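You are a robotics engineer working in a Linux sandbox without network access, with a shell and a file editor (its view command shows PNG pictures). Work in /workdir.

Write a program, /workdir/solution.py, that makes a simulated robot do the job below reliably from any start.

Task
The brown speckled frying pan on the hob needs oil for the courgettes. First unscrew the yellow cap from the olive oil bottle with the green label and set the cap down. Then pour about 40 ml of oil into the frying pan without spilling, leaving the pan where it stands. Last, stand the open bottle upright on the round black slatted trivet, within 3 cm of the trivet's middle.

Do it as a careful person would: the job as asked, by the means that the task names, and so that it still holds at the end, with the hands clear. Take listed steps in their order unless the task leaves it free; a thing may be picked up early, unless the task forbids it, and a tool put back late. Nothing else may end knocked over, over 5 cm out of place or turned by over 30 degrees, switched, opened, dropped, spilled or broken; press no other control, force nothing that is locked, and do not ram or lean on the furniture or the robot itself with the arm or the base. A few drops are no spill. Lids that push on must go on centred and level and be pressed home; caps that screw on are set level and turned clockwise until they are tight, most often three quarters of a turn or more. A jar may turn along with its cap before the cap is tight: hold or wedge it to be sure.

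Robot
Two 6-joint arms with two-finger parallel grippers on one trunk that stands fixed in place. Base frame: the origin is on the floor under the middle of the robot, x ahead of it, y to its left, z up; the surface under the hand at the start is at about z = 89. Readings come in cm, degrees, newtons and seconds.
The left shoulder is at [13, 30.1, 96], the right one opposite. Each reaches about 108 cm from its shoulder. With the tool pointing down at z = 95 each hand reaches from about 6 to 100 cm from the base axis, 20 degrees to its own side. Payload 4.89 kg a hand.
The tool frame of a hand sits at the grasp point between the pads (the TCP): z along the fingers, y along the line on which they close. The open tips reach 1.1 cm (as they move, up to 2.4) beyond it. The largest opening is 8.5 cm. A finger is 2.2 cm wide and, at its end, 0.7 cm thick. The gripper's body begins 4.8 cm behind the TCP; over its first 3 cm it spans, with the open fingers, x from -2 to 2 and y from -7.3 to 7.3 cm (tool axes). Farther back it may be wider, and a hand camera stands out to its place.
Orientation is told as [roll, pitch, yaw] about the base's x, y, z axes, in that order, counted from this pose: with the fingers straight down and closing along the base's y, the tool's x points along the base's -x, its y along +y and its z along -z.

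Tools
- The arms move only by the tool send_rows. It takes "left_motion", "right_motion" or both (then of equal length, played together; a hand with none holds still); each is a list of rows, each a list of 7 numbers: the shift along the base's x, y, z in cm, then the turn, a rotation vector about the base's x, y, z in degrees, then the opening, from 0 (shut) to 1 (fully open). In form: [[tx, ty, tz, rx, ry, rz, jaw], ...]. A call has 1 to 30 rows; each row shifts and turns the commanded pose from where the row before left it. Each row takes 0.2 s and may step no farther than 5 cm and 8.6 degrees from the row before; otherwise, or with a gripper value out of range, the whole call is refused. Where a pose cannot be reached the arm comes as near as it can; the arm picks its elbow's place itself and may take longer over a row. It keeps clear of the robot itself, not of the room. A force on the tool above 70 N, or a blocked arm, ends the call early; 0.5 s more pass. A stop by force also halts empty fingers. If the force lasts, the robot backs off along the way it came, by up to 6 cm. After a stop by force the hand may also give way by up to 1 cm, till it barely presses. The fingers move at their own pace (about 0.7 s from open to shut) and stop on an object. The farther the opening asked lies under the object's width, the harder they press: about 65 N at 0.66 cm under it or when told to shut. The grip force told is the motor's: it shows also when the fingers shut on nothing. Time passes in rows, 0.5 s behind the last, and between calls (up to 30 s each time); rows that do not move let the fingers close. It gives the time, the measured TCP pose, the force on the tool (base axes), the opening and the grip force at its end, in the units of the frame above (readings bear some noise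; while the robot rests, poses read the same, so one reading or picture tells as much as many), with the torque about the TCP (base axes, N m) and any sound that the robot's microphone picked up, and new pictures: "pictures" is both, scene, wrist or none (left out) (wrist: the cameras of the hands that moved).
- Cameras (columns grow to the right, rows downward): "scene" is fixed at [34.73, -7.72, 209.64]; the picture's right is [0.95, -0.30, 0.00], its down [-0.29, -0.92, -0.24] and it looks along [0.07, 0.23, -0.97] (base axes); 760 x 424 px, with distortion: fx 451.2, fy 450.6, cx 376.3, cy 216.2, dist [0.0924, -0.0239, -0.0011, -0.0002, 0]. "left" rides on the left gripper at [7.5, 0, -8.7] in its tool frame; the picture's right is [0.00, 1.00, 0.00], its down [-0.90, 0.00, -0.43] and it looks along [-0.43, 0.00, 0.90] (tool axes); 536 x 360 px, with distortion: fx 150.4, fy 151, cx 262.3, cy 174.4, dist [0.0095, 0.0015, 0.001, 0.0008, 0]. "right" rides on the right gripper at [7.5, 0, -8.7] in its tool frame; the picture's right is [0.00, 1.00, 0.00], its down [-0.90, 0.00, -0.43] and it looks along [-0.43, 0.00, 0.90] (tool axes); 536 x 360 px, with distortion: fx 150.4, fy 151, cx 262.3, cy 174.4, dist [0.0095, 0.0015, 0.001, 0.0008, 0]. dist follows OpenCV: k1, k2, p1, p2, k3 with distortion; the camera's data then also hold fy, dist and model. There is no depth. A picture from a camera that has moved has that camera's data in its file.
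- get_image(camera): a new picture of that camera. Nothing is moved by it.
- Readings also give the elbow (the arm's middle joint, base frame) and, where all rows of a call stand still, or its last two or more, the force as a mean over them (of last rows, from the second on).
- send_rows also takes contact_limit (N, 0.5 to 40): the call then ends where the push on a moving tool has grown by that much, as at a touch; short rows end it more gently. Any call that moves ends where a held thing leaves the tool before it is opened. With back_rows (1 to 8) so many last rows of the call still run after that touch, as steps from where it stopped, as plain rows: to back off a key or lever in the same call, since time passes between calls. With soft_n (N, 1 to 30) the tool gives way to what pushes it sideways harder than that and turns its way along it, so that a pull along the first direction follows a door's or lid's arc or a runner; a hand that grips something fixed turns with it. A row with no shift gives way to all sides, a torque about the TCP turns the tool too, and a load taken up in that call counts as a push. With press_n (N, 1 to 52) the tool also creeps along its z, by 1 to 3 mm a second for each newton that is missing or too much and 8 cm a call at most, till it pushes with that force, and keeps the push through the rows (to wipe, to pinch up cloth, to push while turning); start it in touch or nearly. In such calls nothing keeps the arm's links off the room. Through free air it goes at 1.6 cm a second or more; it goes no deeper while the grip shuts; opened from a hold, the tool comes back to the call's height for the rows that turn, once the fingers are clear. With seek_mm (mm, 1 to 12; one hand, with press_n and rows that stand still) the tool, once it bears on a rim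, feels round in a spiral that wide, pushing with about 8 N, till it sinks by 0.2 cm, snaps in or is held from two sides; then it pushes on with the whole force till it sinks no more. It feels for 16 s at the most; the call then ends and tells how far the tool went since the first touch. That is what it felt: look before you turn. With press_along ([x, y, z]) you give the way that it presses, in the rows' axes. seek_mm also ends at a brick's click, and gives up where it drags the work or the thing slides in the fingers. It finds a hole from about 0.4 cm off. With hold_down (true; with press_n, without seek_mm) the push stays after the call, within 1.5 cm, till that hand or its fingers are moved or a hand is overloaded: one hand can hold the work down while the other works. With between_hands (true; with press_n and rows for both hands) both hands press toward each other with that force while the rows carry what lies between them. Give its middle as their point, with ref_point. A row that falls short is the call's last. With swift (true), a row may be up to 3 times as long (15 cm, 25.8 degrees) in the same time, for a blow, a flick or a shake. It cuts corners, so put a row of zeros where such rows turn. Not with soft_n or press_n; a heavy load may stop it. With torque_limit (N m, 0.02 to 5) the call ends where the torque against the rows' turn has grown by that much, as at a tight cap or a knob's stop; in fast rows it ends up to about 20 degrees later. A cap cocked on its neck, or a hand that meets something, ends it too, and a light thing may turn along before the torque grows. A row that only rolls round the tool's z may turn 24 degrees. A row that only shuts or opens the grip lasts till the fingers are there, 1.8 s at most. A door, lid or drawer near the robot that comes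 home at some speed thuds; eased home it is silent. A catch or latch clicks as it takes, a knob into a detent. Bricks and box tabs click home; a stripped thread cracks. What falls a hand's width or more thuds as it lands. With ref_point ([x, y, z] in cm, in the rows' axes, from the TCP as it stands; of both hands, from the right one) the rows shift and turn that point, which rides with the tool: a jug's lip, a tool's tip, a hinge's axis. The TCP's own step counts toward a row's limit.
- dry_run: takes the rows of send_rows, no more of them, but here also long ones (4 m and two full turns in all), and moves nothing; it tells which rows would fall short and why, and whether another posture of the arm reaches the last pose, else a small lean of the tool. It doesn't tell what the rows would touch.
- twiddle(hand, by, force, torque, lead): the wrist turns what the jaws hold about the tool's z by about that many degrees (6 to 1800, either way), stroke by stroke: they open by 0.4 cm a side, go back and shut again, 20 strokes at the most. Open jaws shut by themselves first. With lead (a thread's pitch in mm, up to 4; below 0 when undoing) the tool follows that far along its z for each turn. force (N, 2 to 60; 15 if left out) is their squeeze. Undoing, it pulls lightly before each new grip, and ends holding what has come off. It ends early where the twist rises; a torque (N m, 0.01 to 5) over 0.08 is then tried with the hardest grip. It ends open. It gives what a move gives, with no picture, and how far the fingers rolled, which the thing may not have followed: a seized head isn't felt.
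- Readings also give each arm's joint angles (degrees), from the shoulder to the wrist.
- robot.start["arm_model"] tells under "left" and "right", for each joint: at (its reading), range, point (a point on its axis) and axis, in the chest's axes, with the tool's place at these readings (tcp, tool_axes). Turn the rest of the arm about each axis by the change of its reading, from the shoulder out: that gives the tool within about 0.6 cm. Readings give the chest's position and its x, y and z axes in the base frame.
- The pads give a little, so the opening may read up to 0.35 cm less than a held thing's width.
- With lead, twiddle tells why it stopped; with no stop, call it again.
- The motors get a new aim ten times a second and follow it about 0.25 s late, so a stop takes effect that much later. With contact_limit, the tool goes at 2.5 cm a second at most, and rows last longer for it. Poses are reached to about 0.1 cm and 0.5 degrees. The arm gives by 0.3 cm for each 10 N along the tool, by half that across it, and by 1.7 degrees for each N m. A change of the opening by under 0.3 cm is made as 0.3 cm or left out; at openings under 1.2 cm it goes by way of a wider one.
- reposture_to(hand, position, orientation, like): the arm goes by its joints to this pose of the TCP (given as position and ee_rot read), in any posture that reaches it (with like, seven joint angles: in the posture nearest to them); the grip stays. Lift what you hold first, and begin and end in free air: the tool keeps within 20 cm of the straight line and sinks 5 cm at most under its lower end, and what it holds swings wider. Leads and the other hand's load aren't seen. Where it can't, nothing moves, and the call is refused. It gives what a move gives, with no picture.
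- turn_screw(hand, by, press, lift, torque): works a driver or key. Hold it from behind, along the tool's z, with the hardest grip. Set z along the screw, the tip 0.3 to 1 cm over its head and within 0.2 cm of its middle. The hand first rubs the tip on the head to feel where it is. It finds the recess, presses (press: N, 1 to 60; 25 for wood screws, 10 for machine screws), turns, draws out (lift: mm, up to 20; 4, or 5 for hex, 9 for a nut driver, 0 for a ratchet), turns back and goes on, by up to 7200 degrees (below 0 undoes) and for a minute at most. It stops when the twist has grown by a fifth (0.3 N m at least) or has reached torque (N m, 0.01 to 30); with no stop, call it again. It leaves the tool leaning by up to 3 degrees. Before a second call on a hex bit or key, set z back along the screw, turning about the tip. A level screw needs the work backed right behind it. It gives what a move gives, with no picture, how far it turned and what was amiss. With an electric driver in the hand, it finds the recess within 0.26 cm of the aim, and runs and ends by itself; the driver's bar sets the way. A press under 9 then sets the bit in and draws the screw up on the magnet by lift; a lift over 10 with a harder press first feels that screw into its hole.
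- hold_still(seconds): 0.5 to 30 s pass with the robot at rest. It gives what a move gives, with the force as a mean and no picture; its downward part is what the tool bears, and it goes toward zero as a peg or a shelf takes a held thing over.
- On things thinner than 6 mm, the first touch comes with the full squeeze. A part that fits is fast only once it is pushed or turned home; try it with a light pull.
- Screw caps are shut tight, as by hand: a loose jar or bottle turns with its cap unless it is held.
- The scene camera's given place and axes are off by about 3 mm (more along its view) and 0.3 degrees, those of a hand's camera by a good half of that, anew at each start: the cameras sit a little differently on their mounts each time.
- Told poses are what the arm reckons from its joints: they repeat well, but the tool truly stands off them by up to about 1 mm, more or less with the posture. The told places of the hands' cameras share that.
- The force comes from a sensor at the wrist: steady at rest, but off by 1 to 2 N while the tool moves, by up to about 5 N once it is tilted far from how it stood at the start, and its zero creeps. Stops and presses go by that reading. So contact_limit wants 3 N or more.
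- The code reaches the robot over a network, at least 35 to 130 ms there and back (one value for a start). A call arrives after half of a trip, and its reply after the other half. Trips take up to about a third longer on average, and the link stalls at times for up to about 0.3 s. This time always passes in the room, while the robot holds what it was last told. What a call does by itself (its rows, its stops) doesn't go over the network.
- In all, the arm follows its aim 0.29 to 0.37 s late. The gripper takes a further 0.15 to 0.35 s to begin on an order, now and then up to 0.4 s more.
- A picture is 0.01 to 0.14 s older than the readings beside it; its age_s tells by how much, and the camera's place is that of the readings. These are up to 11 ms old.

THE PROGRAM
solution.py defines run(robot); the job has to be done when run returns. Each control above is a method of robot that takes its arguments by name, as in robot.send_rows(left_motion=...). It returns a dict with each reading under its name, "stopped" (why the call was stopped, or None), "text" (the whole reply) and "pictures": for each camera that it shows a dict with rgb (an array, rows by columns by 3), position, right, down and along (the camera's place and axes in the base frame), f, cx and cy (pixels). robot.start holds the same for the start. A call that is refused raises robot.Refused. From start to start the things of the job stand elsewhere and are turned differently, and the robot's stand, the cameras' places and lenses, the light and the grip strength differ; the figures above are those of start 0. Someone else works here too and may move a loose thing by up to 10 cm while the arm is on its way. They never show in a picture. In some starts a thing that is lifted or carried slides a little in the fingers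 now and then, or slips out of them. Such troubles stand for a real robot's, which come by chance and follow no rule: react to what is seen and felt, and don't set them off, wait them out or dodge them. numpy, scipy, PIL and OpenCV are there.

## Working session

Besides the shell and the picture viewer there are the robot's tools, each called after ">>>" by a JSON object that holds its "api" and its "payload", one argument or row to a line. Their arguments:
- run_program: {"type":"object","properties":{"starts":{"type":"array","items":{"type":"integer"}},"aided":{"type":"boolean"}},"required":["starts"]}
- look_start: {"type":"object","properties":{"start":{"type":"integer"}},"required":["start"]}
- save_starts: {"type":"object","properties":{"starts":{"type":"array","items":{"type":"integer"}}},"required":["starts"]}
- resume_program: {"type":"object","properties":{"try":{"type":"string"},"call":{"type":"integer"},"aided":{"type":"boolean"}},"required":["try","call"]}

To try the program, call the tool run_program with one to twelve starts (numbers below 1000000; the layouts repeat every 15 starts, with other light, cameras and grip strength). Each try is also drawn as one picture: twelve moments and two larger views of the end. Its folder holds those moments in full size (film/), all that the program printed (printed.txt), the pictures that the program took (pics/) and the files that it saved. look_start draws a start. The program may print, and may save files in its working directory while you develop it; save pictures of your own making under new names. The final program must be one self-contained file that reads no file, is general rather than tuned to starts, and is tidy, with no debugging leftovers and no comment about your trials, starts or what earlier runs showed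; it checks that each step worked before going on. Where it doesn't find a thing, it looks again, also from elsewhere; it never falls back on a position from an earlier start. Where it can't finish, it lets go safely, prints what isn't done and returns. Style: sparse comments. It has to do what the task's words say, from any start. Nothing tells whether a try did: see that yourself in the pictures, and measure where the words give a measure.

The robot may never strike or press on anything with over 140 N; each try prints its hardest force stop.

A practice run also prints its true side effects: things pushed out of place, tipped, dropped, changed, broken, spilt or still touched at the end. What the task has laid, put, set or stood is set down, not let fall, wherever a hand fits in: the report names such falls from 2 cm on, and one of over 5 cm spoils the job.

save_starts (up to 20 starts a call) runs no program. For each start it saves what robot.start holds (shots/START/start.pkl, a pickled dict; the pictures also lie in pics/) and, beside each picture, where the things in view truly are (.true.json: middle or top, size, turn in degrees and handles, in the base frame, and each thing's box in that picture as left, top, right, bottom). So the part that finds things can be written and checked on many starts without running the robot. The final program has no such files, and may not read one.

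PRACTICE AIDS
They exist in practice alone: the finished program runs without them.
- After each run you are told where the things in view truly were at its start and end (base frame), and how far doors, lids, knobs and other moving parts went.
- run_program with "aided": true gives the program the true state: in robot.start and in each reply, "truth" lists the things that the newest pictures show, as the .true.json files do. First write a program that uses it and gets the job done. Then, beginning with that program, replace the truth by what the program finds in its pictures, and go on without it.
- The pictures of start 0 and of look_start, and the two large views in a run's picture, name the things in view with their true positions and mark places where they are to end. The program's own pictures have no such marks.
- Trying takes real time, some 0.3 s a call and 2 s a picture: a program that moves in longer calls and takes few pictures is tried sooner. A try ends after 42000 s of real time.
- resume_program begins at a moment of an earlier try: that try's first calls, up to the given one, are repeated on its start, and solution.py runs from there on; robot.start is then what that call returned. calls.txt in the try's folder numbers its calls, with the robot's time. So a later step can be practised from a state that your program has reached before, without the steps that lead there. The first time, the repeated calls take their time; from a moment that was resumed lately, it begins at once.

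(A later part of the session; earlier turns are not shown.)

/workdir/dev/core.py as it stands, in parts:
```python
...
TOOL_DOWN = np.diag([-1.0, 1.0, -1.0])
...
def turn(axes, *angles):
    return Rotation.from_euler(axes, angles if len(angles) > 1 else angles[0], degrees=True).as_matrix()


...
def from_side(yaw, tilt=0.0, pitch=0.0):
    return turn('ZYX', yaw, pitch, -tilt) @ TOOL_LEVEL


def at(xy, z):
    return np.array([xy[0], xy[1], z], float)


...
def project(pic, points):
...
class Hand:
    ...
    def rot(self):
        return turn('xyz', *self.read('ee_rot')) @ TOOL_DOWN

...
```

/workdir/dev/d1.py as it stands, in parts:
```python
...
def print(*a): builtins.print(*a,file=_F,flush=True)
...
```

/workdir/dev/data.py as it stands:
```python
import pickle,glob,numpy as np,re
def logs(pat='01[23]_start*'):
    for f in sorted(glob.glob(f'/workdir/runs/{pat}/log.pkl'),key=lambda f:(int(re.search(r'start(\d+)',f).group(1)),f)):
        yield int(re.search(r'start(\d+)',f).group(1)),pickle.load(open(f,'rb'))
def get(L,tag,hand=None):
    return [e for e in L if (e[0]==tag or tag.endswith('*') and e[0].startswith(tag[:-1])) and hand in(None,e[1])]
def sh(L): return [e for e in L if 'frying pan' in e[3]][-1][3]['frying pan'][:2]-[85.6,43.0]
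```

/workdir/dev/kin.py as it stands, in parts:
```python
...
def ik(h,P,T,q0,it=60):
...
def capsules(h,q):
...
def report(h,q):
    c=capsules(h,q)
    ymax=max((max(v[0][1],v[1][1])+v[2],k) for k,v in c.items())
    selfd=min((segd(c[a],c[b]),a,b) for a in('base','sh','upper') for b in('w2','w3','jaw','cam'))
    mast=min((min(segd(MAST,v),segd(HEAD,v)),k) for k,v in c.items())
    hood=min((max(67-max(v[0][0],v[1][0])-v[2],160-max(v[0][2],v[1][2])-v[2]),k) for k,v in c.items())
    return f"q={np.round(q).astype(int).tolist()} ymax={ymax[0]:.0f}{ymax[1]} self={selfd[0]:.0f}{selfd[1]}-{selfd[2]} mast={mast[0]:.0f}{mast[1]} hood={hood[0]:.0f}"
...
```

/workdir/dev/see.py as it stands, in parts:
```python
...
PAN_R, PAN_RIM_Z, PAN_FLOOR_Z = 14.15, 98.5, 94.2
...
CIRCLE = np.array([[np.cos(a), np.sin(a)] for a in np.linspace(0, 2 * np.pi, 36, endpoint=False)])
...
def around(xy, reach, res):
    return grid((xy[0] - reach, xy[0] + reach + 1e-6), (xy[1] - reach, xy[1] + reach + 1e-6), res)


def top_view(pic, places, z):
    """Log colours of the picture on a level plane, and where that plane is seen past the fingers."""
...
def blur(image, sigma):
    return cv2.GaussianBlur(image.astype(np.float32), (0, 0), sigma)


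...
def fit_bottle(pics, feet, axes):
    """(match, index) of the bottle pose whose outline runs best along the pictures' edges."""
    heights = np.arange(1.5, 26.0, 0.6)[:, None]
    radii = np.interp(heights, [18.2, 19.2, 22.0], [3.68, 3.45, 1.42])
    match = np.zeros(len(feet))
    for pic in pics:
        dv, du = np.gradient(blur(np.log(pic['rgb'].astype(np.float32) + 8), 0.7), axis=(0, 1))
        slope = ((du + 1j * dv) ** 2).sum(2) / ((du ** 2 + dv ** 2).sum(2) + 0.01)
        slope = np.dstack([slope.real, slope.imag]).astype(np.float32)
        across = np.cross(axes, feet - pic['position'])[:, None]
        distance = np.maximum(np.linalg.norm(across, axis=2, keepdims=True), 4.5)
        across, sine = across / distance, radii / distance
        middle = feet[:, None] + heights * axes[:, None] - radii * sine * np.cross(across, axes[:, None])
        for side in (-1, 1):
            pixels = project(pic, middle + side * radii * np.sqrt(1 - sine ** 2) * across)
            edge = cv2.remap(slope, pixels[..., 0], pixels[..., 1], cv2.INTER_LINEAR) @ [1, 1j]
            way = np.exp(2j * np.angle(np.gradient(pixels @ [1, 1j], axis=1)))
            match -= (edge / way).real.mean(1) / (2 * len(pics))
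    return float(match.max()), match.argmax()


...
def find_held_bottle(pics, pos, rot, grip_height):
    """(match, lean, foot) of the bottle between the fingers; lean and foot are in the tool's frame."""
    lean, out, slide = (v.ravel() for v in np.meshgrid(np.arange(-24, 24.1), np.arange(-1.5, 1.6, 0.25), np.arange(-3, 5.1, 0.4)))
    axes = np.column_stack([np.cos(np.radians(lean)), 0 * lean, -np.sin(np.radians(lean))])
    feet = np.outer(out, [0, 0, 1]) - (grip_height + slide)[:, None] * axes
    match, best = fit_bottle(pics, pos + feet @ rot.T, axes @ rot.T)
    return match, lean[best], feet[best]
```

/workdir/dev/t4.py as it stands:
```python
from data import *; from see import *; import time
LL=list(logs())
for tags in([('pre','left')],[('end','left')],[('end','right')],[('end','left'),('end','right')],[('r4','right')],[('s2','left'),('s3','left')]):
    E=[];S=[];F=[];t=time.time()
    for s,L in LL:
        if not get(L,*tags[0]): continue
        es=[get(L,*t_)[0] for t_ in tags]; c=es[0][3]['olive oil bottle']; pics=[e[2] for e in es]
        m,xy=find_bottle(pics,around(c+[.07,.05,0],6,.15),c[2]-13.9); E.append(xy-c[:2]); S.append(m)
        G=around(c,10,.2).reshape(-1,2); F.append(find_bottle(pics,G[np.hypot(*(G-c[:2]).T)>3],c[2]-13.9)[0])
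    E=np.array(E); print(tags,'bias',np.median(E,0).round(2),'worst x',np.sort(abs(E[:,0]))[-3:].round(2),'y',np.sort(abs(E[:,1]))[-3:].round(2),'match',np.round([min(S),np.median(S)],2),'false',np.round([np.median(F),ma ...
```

View /tmp/a.png

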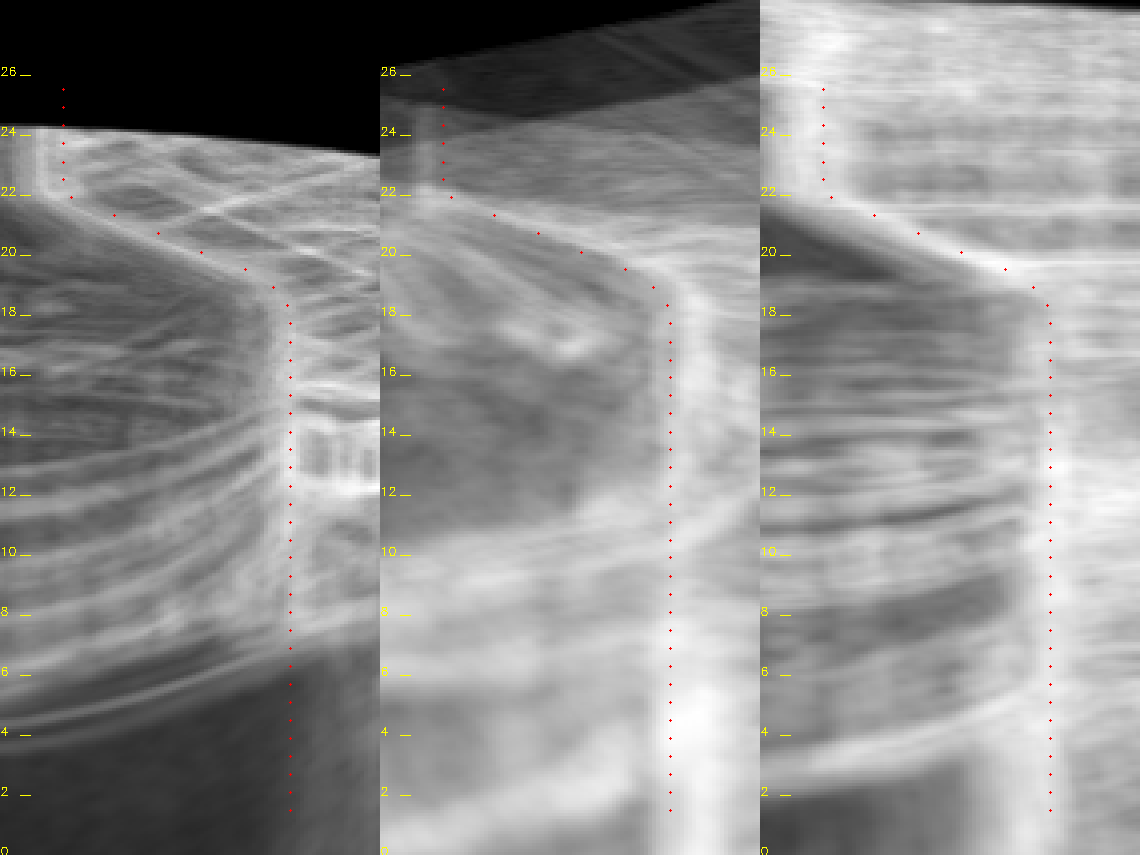

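```bash
cd /workdir/dev; sed -i 's/\[18.2, 19.2, 22.0\], \[3.68, 3.45, 1.42\]/[18.0, 19.2, 22.1], [3.68, 3.4, 1.25]/; s/np.arange(-1.5, 1.6, 0.25)/np.arange(-0.6, 0.7, 0.2)/' see.py
cat > t5.py <<'E'
from data import *; from see import *; import time
def pose(e): st=e[5]; return np.array(st['left_position']),turn('xyz',*st['left_ee_rot'])@TOOL_DOWN
for s,L in logs('013*'):
    if not get(L,'triv2'): continue
    out=[]
    for tag in ('lifted','pan2','pan3','triv2'):
        e=get(L,tag)[0]; pos,rot=pose(e)
        m,lean,foot=find_held_bottle([e[2]],pos,rot,13); out.append(f'{tag} {m:.2f} {lean:.0f} {np.round(foot[[0,2]],1)}')
    a=get(L,'pan3')[0]; p0,r0=pose(a); M=rot@r0.T; q=dict(a[2]); q['position']=pos+M@(q['position']-p0)
    for k in('right','down','along'): q[k]=M@q[k]
    m,lean,foot=find_held_bottle([q,e[2]],pos,rot,13); out.append(f'BOTH {m:.2f} {lean:.0f} {np.round(foot[[0,2]],1)}')
    c=(e[3]['olive oil bottle']-pos)@rot
    print(s,' | '.join(out),'truth',np.round(c[0]-13.9,1),e[3].get('olive oil bottle tilt')[0])
E
python3 t5.py; python3 t4.py
```

```text
2 lifted 0.32 11 [-13.4   3.2] | pan2 0.30 -2 [-13.2  -0.3] | pan3 0.27 24 [-12.4   5.7] | triv2 0.58 8 [-14.7   2.3] | BOTH 0.38 9 [-13.4   2.3] truth -13.3 7.0
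5 lifted 0.33 1 [-13.2   0.8] | pan2 0.37 -4 [-13.6  -0.5] | pan3 0.34 10 [-14.2   3.1] | triv2 0.56 9 [-17.    2.5] | BOTH 0.34 9 [-14.6   2.1] truth -14.8 10.0
6 lifted 0.39 1 [-13.6   0.6] | pan2 0.37 -2 [-13.2  -0.1] | pan3 0.37 -1 [-13.2   0.2] | triv2 0.47 0 [-15.6   0. ] | BOTH 0.37 -2 [-13.2  -0.3] truth -13.1 1.0
7 lifted 0.36 -1 [-13.2  -0.2] | pan2 0.34 -12 [-12.1  -2.2] | pan3 0.35 -2 [-13.2  -0.7] | triv2 0.45 -3 [-16.8  -0.9] | BOTH 0.38 -2 [-13.2  -0.7] truth -13.0 0.0
8 lifted 0.42 -9 [-12.6  -1.8] | pan2 0.42 0 [-13.2   0. ] | pan3 0.40 -3 [-13.2  -0.7] | triv2 0.45 -1 [-16.   -0.1] | BOTH 0.38 -1 [-13.2  -0. ] truth -13.0 0.0
9 lifted 0.38 -2 [-13.6  -0.5] | pan2 0.35 1 [-14.4   0.7] | pan3 0.33 8 [-14.7   1.5] | triv2 0.46 7 [-17.1   1.7] | BOTH 0.36 8 [-14.7   1.5] truth -15.5 8.0
10 lifted 0.38 0 [-13.2   0.6] | pan2 0.38 -4 [-13.2  -0.3] | pan3 0.40 1 [-13.6   0.8] | triv2 0.42 5 [-13.5   1. ] | BOTH 0.32 0 [-14.    0.6] truth -13.3 3.0
11 lifted 0.39 -8 [-13.1  -1.2] | pan2 0.32 -5 [-13.1  -1. ] | pan3 0.33 -5 [-13.1  -0.8] | triv2 0.52 0 [-14.4   0. ] | BOTH 0.36 0 [-14.4   0. ] truth -13.0 0.0
12 lifted 0.41 0 [-13.2  -0.4] | pan2 0.37 5 [-13.1   1.2] | pan3 0.36 -12 [-12.1  -3.2] | triv2 0.51 1 [-14.8   0.5] | BOTH 0.38 2 [-13.2   0.5] truth -13.1 0.0
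13 lifted 0.39 -1 [-13.2  -0. ] | pan2 0.35 -10 [-12.6  -2.6] | pan3 0.33 -3 [-13.6  -0.9] | triv2 0.46 -1 [-15.2  -0.7] | BOTH 0.35 -1 [-13.2  -0. ] truth -12.9 0.0
14 lifted 0.36 -3 [-12.8  -0.5] | pan2 0.41 -2 [-13.2  -0.5] | pan3 0.39 -2 [-13.2  -0.5] | triv2 0.43 -1 [-15.2  -0.5] | BOTH 0.37 -2 [-13.2  -0.5] truth -13.0 0.0
[('pre', 'left')] bias [-0.08  0.2 ] worst x [0.38 0.67 0.97] y [0.2  0.35 0.4 ] match [0.47 0.62] false [0.41 0.51] 5
[('end', 'left')] bias [0.07 0.05] worst x [0.82 0.83 1.13] y [0.25 0.25 0.65] match [0.53 0.58] false [0.4  0.47] 4
[('end', 'right')] bias [-0.23 -1.15] worst x [0.38 0.38 0.38] y [1.45 1.45 1.6 ] match [0.53 0.59] false [0.4 0.5] 3
[('end', 'left'), ('end', 'right')] bias [0.07 0.05] worst x [0.23 0.23 0.37] y [0.25 0.25 0.35] match [0.47 0.52] false [0.32 0.37] 6
[('r4', 'right')] bias [-0.01 -0.02] worst x [0.52 0.52 0.97] y [1.4  2.15 5.15] match [0.38 0.5 ] false [0.43 0.49] 3
[('s2', 'left'), ('s3', 'left')] bias [ 0.07 -0.7 ] worst x [0.38 0.38 1.42] y [1.75 2.05 5.95] match [0.27 0.47] false [0.32 0.43] 6
```

```bash
cd /workdir/dev; cat >> see.py <<'E'


def pan_floor(pic, pan):
    """How yellow each spot of the pan's floor is, and which spots are in plain view."""
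    places = around(pan, 11, 0.2)
    colours, seen = top_view(pic, places, PAN_FLOOR_Z)
    red, green, blue = blur(colours, 1.5).transpose(2, 0, 1)
    plain = cv2.erode((seen & (red - green > 0.08)).astype(np.uint8), np.ones((5, 5))) > 0
    return green - blue, plain & (np.linalg.norm(places - pan, axis=2) < 11)


def puddle_ml(pic, pan, dry_floor):
    """Volume of the round puddle that has turned the floor yellower than it was when dry."""
    dry, plain = dry_floor
    spots = around((0, 0), 11, 0.2)[plain][::2]
    change = np.clip(pan_floor(pic, pan)[0] - dry, -0.2, 0.4)[plain][::2]
    change -= change.mean()
    inside = np.arange(1, len(change))
    share = inside * (1 - inside / len(change))
    best = (0.0, 0.0, 0.0)
    for middle in around((0, 0), 4, 0.25).reshape(-1, 2):
        radius = np.linalg.norm(spots - middle, axis=1)
        order = np.argsort(radius)[:-1]
        excess = np.cumsum(change[order])
        k = np.argmax(excess / np.sqrt(share))
        best = max(best, (excess[k] / np.sqrt(share[k]), excess[k] / share[k], radius[order[k]]))
    score, contrast, radius = best
    puddle_ml.dbg = best
    return np.pi * radius ** 2 * OIL_DEPTH if contrast > 0.1 and score > 0.8 else 0.0
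E
sed -i 's/^CAP_TOP_Z = .*/&\nOIL_DEPTH = 0.31/' see.py
cat > t7.py <<'E'
from data import *; from see import *; import time
for s,L in logs():
    if not get(L,'empty'): continue
    pan=sh(L)+[94.5,39.6]; dry=pan_floor(get(L,'empty')[0][2],pan); out=[]; t=time.time()
    for e in get(L,'pulse*'):
        v=puddle_ml(e[2],pan,dry); out.append(f'{v:.1f}({puddle_ml.dbg[0]:.1f},{puddle_ml.dbg[1]:.2f})')
    v=puddle_ml(get(L,'pan3')[0][2],pan,pan_floor(get(L,'pan2')[0][2],pan))
    print(s,' '.join(out),f'| pan3 {v:.1f} {puddle_ml.dbg[1]:.2f}',round((time.time()-t)/len(out),2))
E
python3 t7.py; grep -h PULSE /workdir/runs/013_start{6,7,8}/notes.txt | awk '{print $2,$3}' | tr '\n' ';'
```

```text
1 0.0(0.0,0.00) 0.0(0.1,0.00) 0.0(0.1,0.00) 0.0(0.1,0.00) 0.0(0.1,0.00) 14.1(5.6,0.25) 26.9(7.8,0.28) 36.6(8.3,0.27) | pan3 36.6 0.26 0.33
2 0.0(0.1,0.01) 0.0(0.1,0.01) 0.0(0.1,0.02) 0.0(0.2,0.02) 0.0(0.3,0.01) 9.8(6.5,0.35) 26.1(10.2,0.36) 34.5(10.9,0.36) 39.6(10.4,0.34) | pan3 41.4 0.34 0.29
4 0.0(0.0,0.00) 0.0(0.1,0.00) 0.0(0.1,0.00) 5.8(3.4,0.23) 23.6(8.3,0.31) 37.5(7.8,0.25) | pan3 39.3 0.21 0.24
5 0.0(0.2,0.01) 0.0(0.1,0.03) 0.0(0.2,0.04) 0.0(0.2,0.04) 11.8(5.7,0.28) 23.0(8.1,0.32) 38.8(8.8,0.30) | pan3 41.2 0.27 0.22
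6 0.0(0.1,0.00) 0.0(0.1,0.00) 0.0(0.1,0.00) 0.0(0.1,0.00) 1.5(0.8,0.11) 22.4(7.4,0.28) 29.2(7.9,0.27) 38.9(8.5,0.27) | pan3 39.8 0.23 0.24
7 0.0(0.1,0.00) 0.0(0.2,0.01) 0.0(0.1,0.00) 0.0(0.1,0.01) 0.0(0.2,0.01) 7.0(3.8,0.24) 26.0(8.0,0.29) 37.4(7.9,0.26) | pan3 37.6 0.24 0.22
8 0.0(0.2,0.01) 0.0(0.3,0.01) 0.0(0.2,0.01) 0.0(0.1,0.01) 0.0(0.2,0.01) 15.7(6.7,0.29) 25.7(8.6,0.31) 41.8(9.6,0.31) | pan3 42.9 0.28 0.23
9 0.0(0.1,0.00) 0.0(0.1,0.01) 0.0(0.1,0.00) 0.0(0.1,0.00) 0.0(0.1,0.01) 0.0(0.5,0.08) 19.7(7.6,0.30) 28.6(7.6,0.26) 41.1(8.3,0.26) | pan3 42.5 0.27 0.27
10 0.0(0.1,0.00) 0.0(0.1,0.00) 0.0(0.1,0.00) 10.1(4.9,0.26) 25.5(7.7,0.28) 36.8(7.9,0.26) | pan3 37.4 0.24 0.33
11 0.0(0.1,0.00) 0.0(0.1,0.01) 0.0(0.1,0.01) 0.0(0.1,0.00) 0.0(0.0,0.00) 0.0(0.1,0.01) 6.9(4.5,0.28) 32.6(8.6,0.29) 33.4(6.6,0.22) 37.7(7.0,0.23) | pan3 37.1 0.19 0.29
12 0.0(0.0,0.01) 0.0(0.0,0.00) 0.0(0.1,0.00) 0.0(0.1,0.00) 0.0(0.1,0.00) 2.7(1.5,0.15) 23.4(6.8,0.25) 30.3(8.0,0.27) 46.1(7.8,0.24) | pan3 48.6 0.21 0.3
13 0.0(0.1,0.00) 0.0(0.0,0.00) 0.0(0.1,0.00) 0.0(0.1,0.01) 0.0(0.2,0.02) 11.5(5.3,0.26) 29.6(9.8,0.34) 37.5(8.8,0.29) | pan3 38.1 0.27 0.26
14 0.0(0.1,0.00) 0.0(0.0,0.01) 0.0(0.2,0.01) 0.0(0.1,0.00) 0.0(0.1,0.01) 17.8(6.7,0.28) 24.6(8.3,0.30) 50.2(9.7,0.30) | pan3 52.3 0.29 0.26
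83.7 0;85.7 0;87.7 0;89.7 0;91.7 0;93.7 23.9;93.01 31.5;93.46 39.6;82.1 0;84.1 0;86.1 0;88.1 0;90.1 0;92.1 7.3;93.51 27.0;93.17 38.9;82.4 0;84.4 0;86.4 0;88.4 0;90.4 0;92.4 16.6;92.63 27.7;93.27 44.0;
```

```bash
cd /workdir/dev
cat > t8.py <<'E'
from kin import *; from see import *
def low(q):
    c=capsules('left',q); return min((round(min(v[0][2],v[1][2])-v[2],1),k) for k,v in c.items() if k not in('base','sh'))
def cam(pos,rot):
    return dict(position=pos+rot@[7.5,0,-8.7],right=rot@[0,1,0],down=rot@[-.9,0,-.43],along=rot@[-.43,0,.9],f=150.4,fy=151,cx=262,cy=174,dist=[0.0095,0.0015,0,0,0])
def over(pan,tilt,pitch,back,z,yaw=-12):
    rot=from_side(yaw,tilt,pitch); h=turn('Z',yaw)[:2,0]
    return at(pan-back*h-16.8*rot[:2,0],z),rot
for pan in([94.5,39.6],[104.5,39.6],[104.5,44.6],[94.5,44.6]):
    pan=np.array(pan)
    for a in((50,5,12,116),(56,5,11,111),(82,4,0,108.5),(95,4,0,108.5)):
        P,Rr=over(pan,*a); q,ok=ik('left',P,Rr,[-4,35,0,60,-16,-75,52]); print(pan,a,np.round(P,1),ok,report('left',q),low(q))
pan=np.array([94.5,39.6])
for a in((50,10,12,116),(56,5,11,111),(56,5,13,111),(60,5,12,111),(64,5,12,110),(60,0,14,111)):
    P,Rr=over(pan,*a); u=project(cam(P,Rr),[at(pan+8*c,94.2) for c in CIRCLE]); w=project(cam(P,Rr),[at(pan+14*c,98.5) for c in CIRCLE]); print(a,'floor',u.min(0).round(),u.max(0).round(),'rim',w.min(0).round(),w.max(0).round())
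PIV=np.array([0,13.])
def level(xy,z,p=0): return at(xy,z),from_side(np.degrees(np.arctan2(xy[1]-13,xy[0])),0,p)
for xy,z,p in(((47,9),100,0),((37,10),100,0),((45,-6),100,0),((34.3,-4),109,0),((34.3,-4),103,12),((34.3,-4),102,-10),((25.3,.4),102,0),((41.6,17.4),109,0),((41.6,17.4),103,12),((31.6,16.4),102,0),((31.6,16.4),103,12)):
    q,ok=ik('left',*level(xy,z,p),[39,5,0,128,43,-124,0]); print(xy,z,p,ok,report('left',q),low(q))
E
python3 t8.py
```

```text
[94.5 39.6] (50, 5, 12, 116) [ 79.2  29.7 116. ] True q=[-7, 15, 0, 88, 8, -71, 48] ymax=53w1 self=29upper-w2 mast=20sh hood=19 (np.float64(90.5), 'upper')
[94.5 39.6] (56, 5, 11, 111) [ 80.   28.4 111. ] True q=[-6, 18, 0, 91, 15, -73, 54] ymax=52w1 self=29upper-w2 mast=19sh hood=19 (np.float64(90.5), 'upper')
[94.5 39.6] (82, 4, 0, 108.5) [ 90.9  23.4 108.5] True q=[0, 35, 0, 71, 12, -78, 81] ymax=48sh self=29upper-w2 mast=19sh hood=25 (np.float64(90.5), 'upper')
[94.5 39.6] (95, 4, 0, 108.5) [ 91.1  23.2 108.5] True q=[0, 35, 0, 70, 11, -78, 94] ymax=48sh self=29upper-w2 mast=19sh hood=25 (np.float64(90.5), 'upper')
[104.5  39.6] (50, 5, 12, 116) [ 89.2  29.7 116. ] True q=[-6, 29, 0, 69, 2, -72, 48] ymax=53w1 self=29upper-w3 mast=19sh hood=23 (np.float64(90.5), 'upper')
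[104.5  39.6] (56, 5, 11, 111) [ 90.   28.4 111. ] True q=[-5, 32, 0, 72, 8, -73, 55] ymax=52w1 self=29upper-w2 mast=19sh hood=24 (np.float64(90.5), 'upper')
[104.5  39.6] (82, 4, 0, 108.5) [100.9  23.4 108.5] True q=[0, 51, 0, 43, 0, -78, 81] ymax=48sh self=29upper-w3 mast=19sh hood=31 (np.float64(90.5), 'upper')
[104.5  39.6] (95, 4, 0, 108.5) [101.1  23.2 108.5] True q=[0, 51, 0, 42, -1, -78, 94] ymax=48sh self=29upper-w3 mast=19sh hood=31 (np.float64(90.5), 'upper')
[104.5  44.6] (50, 5, 12, 116) [ 89.2  34.7 116. ] True q=[-11, 28, 0, 69, 2, -67, 48] ymax=58w1 self=29upper-w3 mast=20sh hood=22 (np.float64(90.5), 'upper')
[104.5  44.6] (56, 5, 11, 111) [ 90.   33.4 111. ] True q=[-9, 31, 0, 73, 8, -69, 54] ymax=57w1 self=29upper-w2 mast=20sh hood=23 (np.float64(90.5), 'upper')
[104.5  44.6] (82, 4, 0, 108.5) [100.9  28.4 108.5] True q=[-4, 49, 0, 46, 1, -74, 81] ymax=52w1 self=29upper-w3 mast=19sh hood=30 (np.float64(90.5), 'upper')
[104.5  44.6] (95, 4, 0, 108.5) [101.1  28.2 108.5] True q=[-4, 50, 0, 45, 1, -74, 94] ymax=52w1 self=29upper-w3 mast=19sh hood=30 (np.float64(90.5), 'upper')
[94.5 44.6] (50, 5, 12, 116) [ 79.2  34.7 116. ] True q=[-13, 14, 0, 89, 8, -65, 48] ymax=58w1 self=29upper-w2 mast=21sh hood=19 (np.float64(90.5), 'upper')
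[94.5 44.6] (56, 5, 11, 111) [ 80.   33.4 111. ] True q=[-11, 18, 0, 92, 15, -67, 54] ymax=57w1 self=29upper-w2 mast=20sh hood=19 (np.float64(90.5), 'upper')
[94.5 44.6] (82, 4, 0, 108.5) [ 90.9  28.4 108.5] True q=[-5, 34, 0, 73, 12, -74, 81] ymax=52w1 self=29upper-w2 mast=19sh hood=24 (np.float64(90.5), 'upper')
[94.5 44.6] (95, 4, 0, 108.5) [ 91.1  28.2 108.5] True q=[-4, 34, 0, 72, 12, -74, 94] ymax=52w1 self=29upper-w2 mast=19sh hood=25 (np.float64(90.5), 'upper')
(50, 10, 12, 116) floor [ 65. 124.] [181. 202.] rim [-44.  71.] [216. 231.]
(56, 5, 11, 111) floor [ 3. 83.] [172. 188.] rim [-10000. -10000.] [213. 223.]
(56, 5, 13, 111) floor [34. 84.] [178. 180.] rim [-10000. -10000.] [217. 209.]
(60, 5, 12, 111) floor [ 3. 60.] [170. 173.] rim [-10000. -10000.] [211. 205.]
(64, 5, 12, 110) floor [-9. 26.] [170. 159.] rim [-10000. -10000.] [212. 192.]
(60, 0, 14, 111) floor [-4. 65.] [163. 176.] rim [-10000. -10000.] [205. 205.]
(47, 9) 100 0 True q=[39, 7, 0, 129, 46, -124, 0] ymax=48sh self=21sh-w3 mast=14elbow hood=32 (np.float64(90.5), 'upper')
(37, 10) 100 0 True q=[51, 1, 0, 135, 47, -137, 0] ymax=48sh self=16sh-w3 mast=12w3 hood=40 (np.float64(90.5), 'upper')
(45, -6) 100 0 True q=[48, 16, 0, 118, 43, -115, 0] ymax=48sh self=24upper-w2 mast=12elbow hood=31 (np.float64(90.5), 'upper')
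(34.3, -4) 109 0 True q=[57, -1, 0, 121, 30, -121, 0] ymax=48sh self=22upper-w3 mast=9w3 hood=38 (np.float64(90.5), 'upper')
(34.3, -4) 103 12 True q=[57, 4, 0, 118, 18, -120, 7] ymax=48sh self=21upper-w3 mast=10w3 hood=38 (np.float64(90.5), 'upper')
(34.3, -4) 102 -10 True q=[57, 9, 0, 132, 62, -120, -6] ymax=48sh self=19upper-w2 mast=9w3 hood=40 (np.float64(90.5), 'upper')
(25.3, 0.4) 102 0 True q=[69, -1, 0, 134, 43, -132, 0] ymax=49elbow self=16sh-w3 mast=6w3 hood=46 (np.float64(90.5), 'upper')
(41.6, 17.4) 109 0 True q=[40, -11, 0, 130, 28, -136, 0] ymax=53elbow self=17upper-w3 mast=17w3 hood=37 (np.float64(90.5), 'upper')
(41.6, 17.4) 103 12 True q=[39, -5, 0, 127, 15, -134, 12] ymax=50elbow self=16upper-w3 mast=18w3 hood=34 (np.float64(90.5), 'upper')
(31.6, 16.4) 102 0 True q=[59, -6, 0, 138, 42, -155, 0] ymax=51elbow self=14sh-w3 mast=9w3 hood=44 (np.float64(90.5), 'upper')
(31.6, 16.4) 103 12 True q=[57, -5, 0, 128, 7, -151, 23] ymax=51elbow self=15upper-w3 mast=10w3 hood=40 (np.float64(90.5), 'upper')
```

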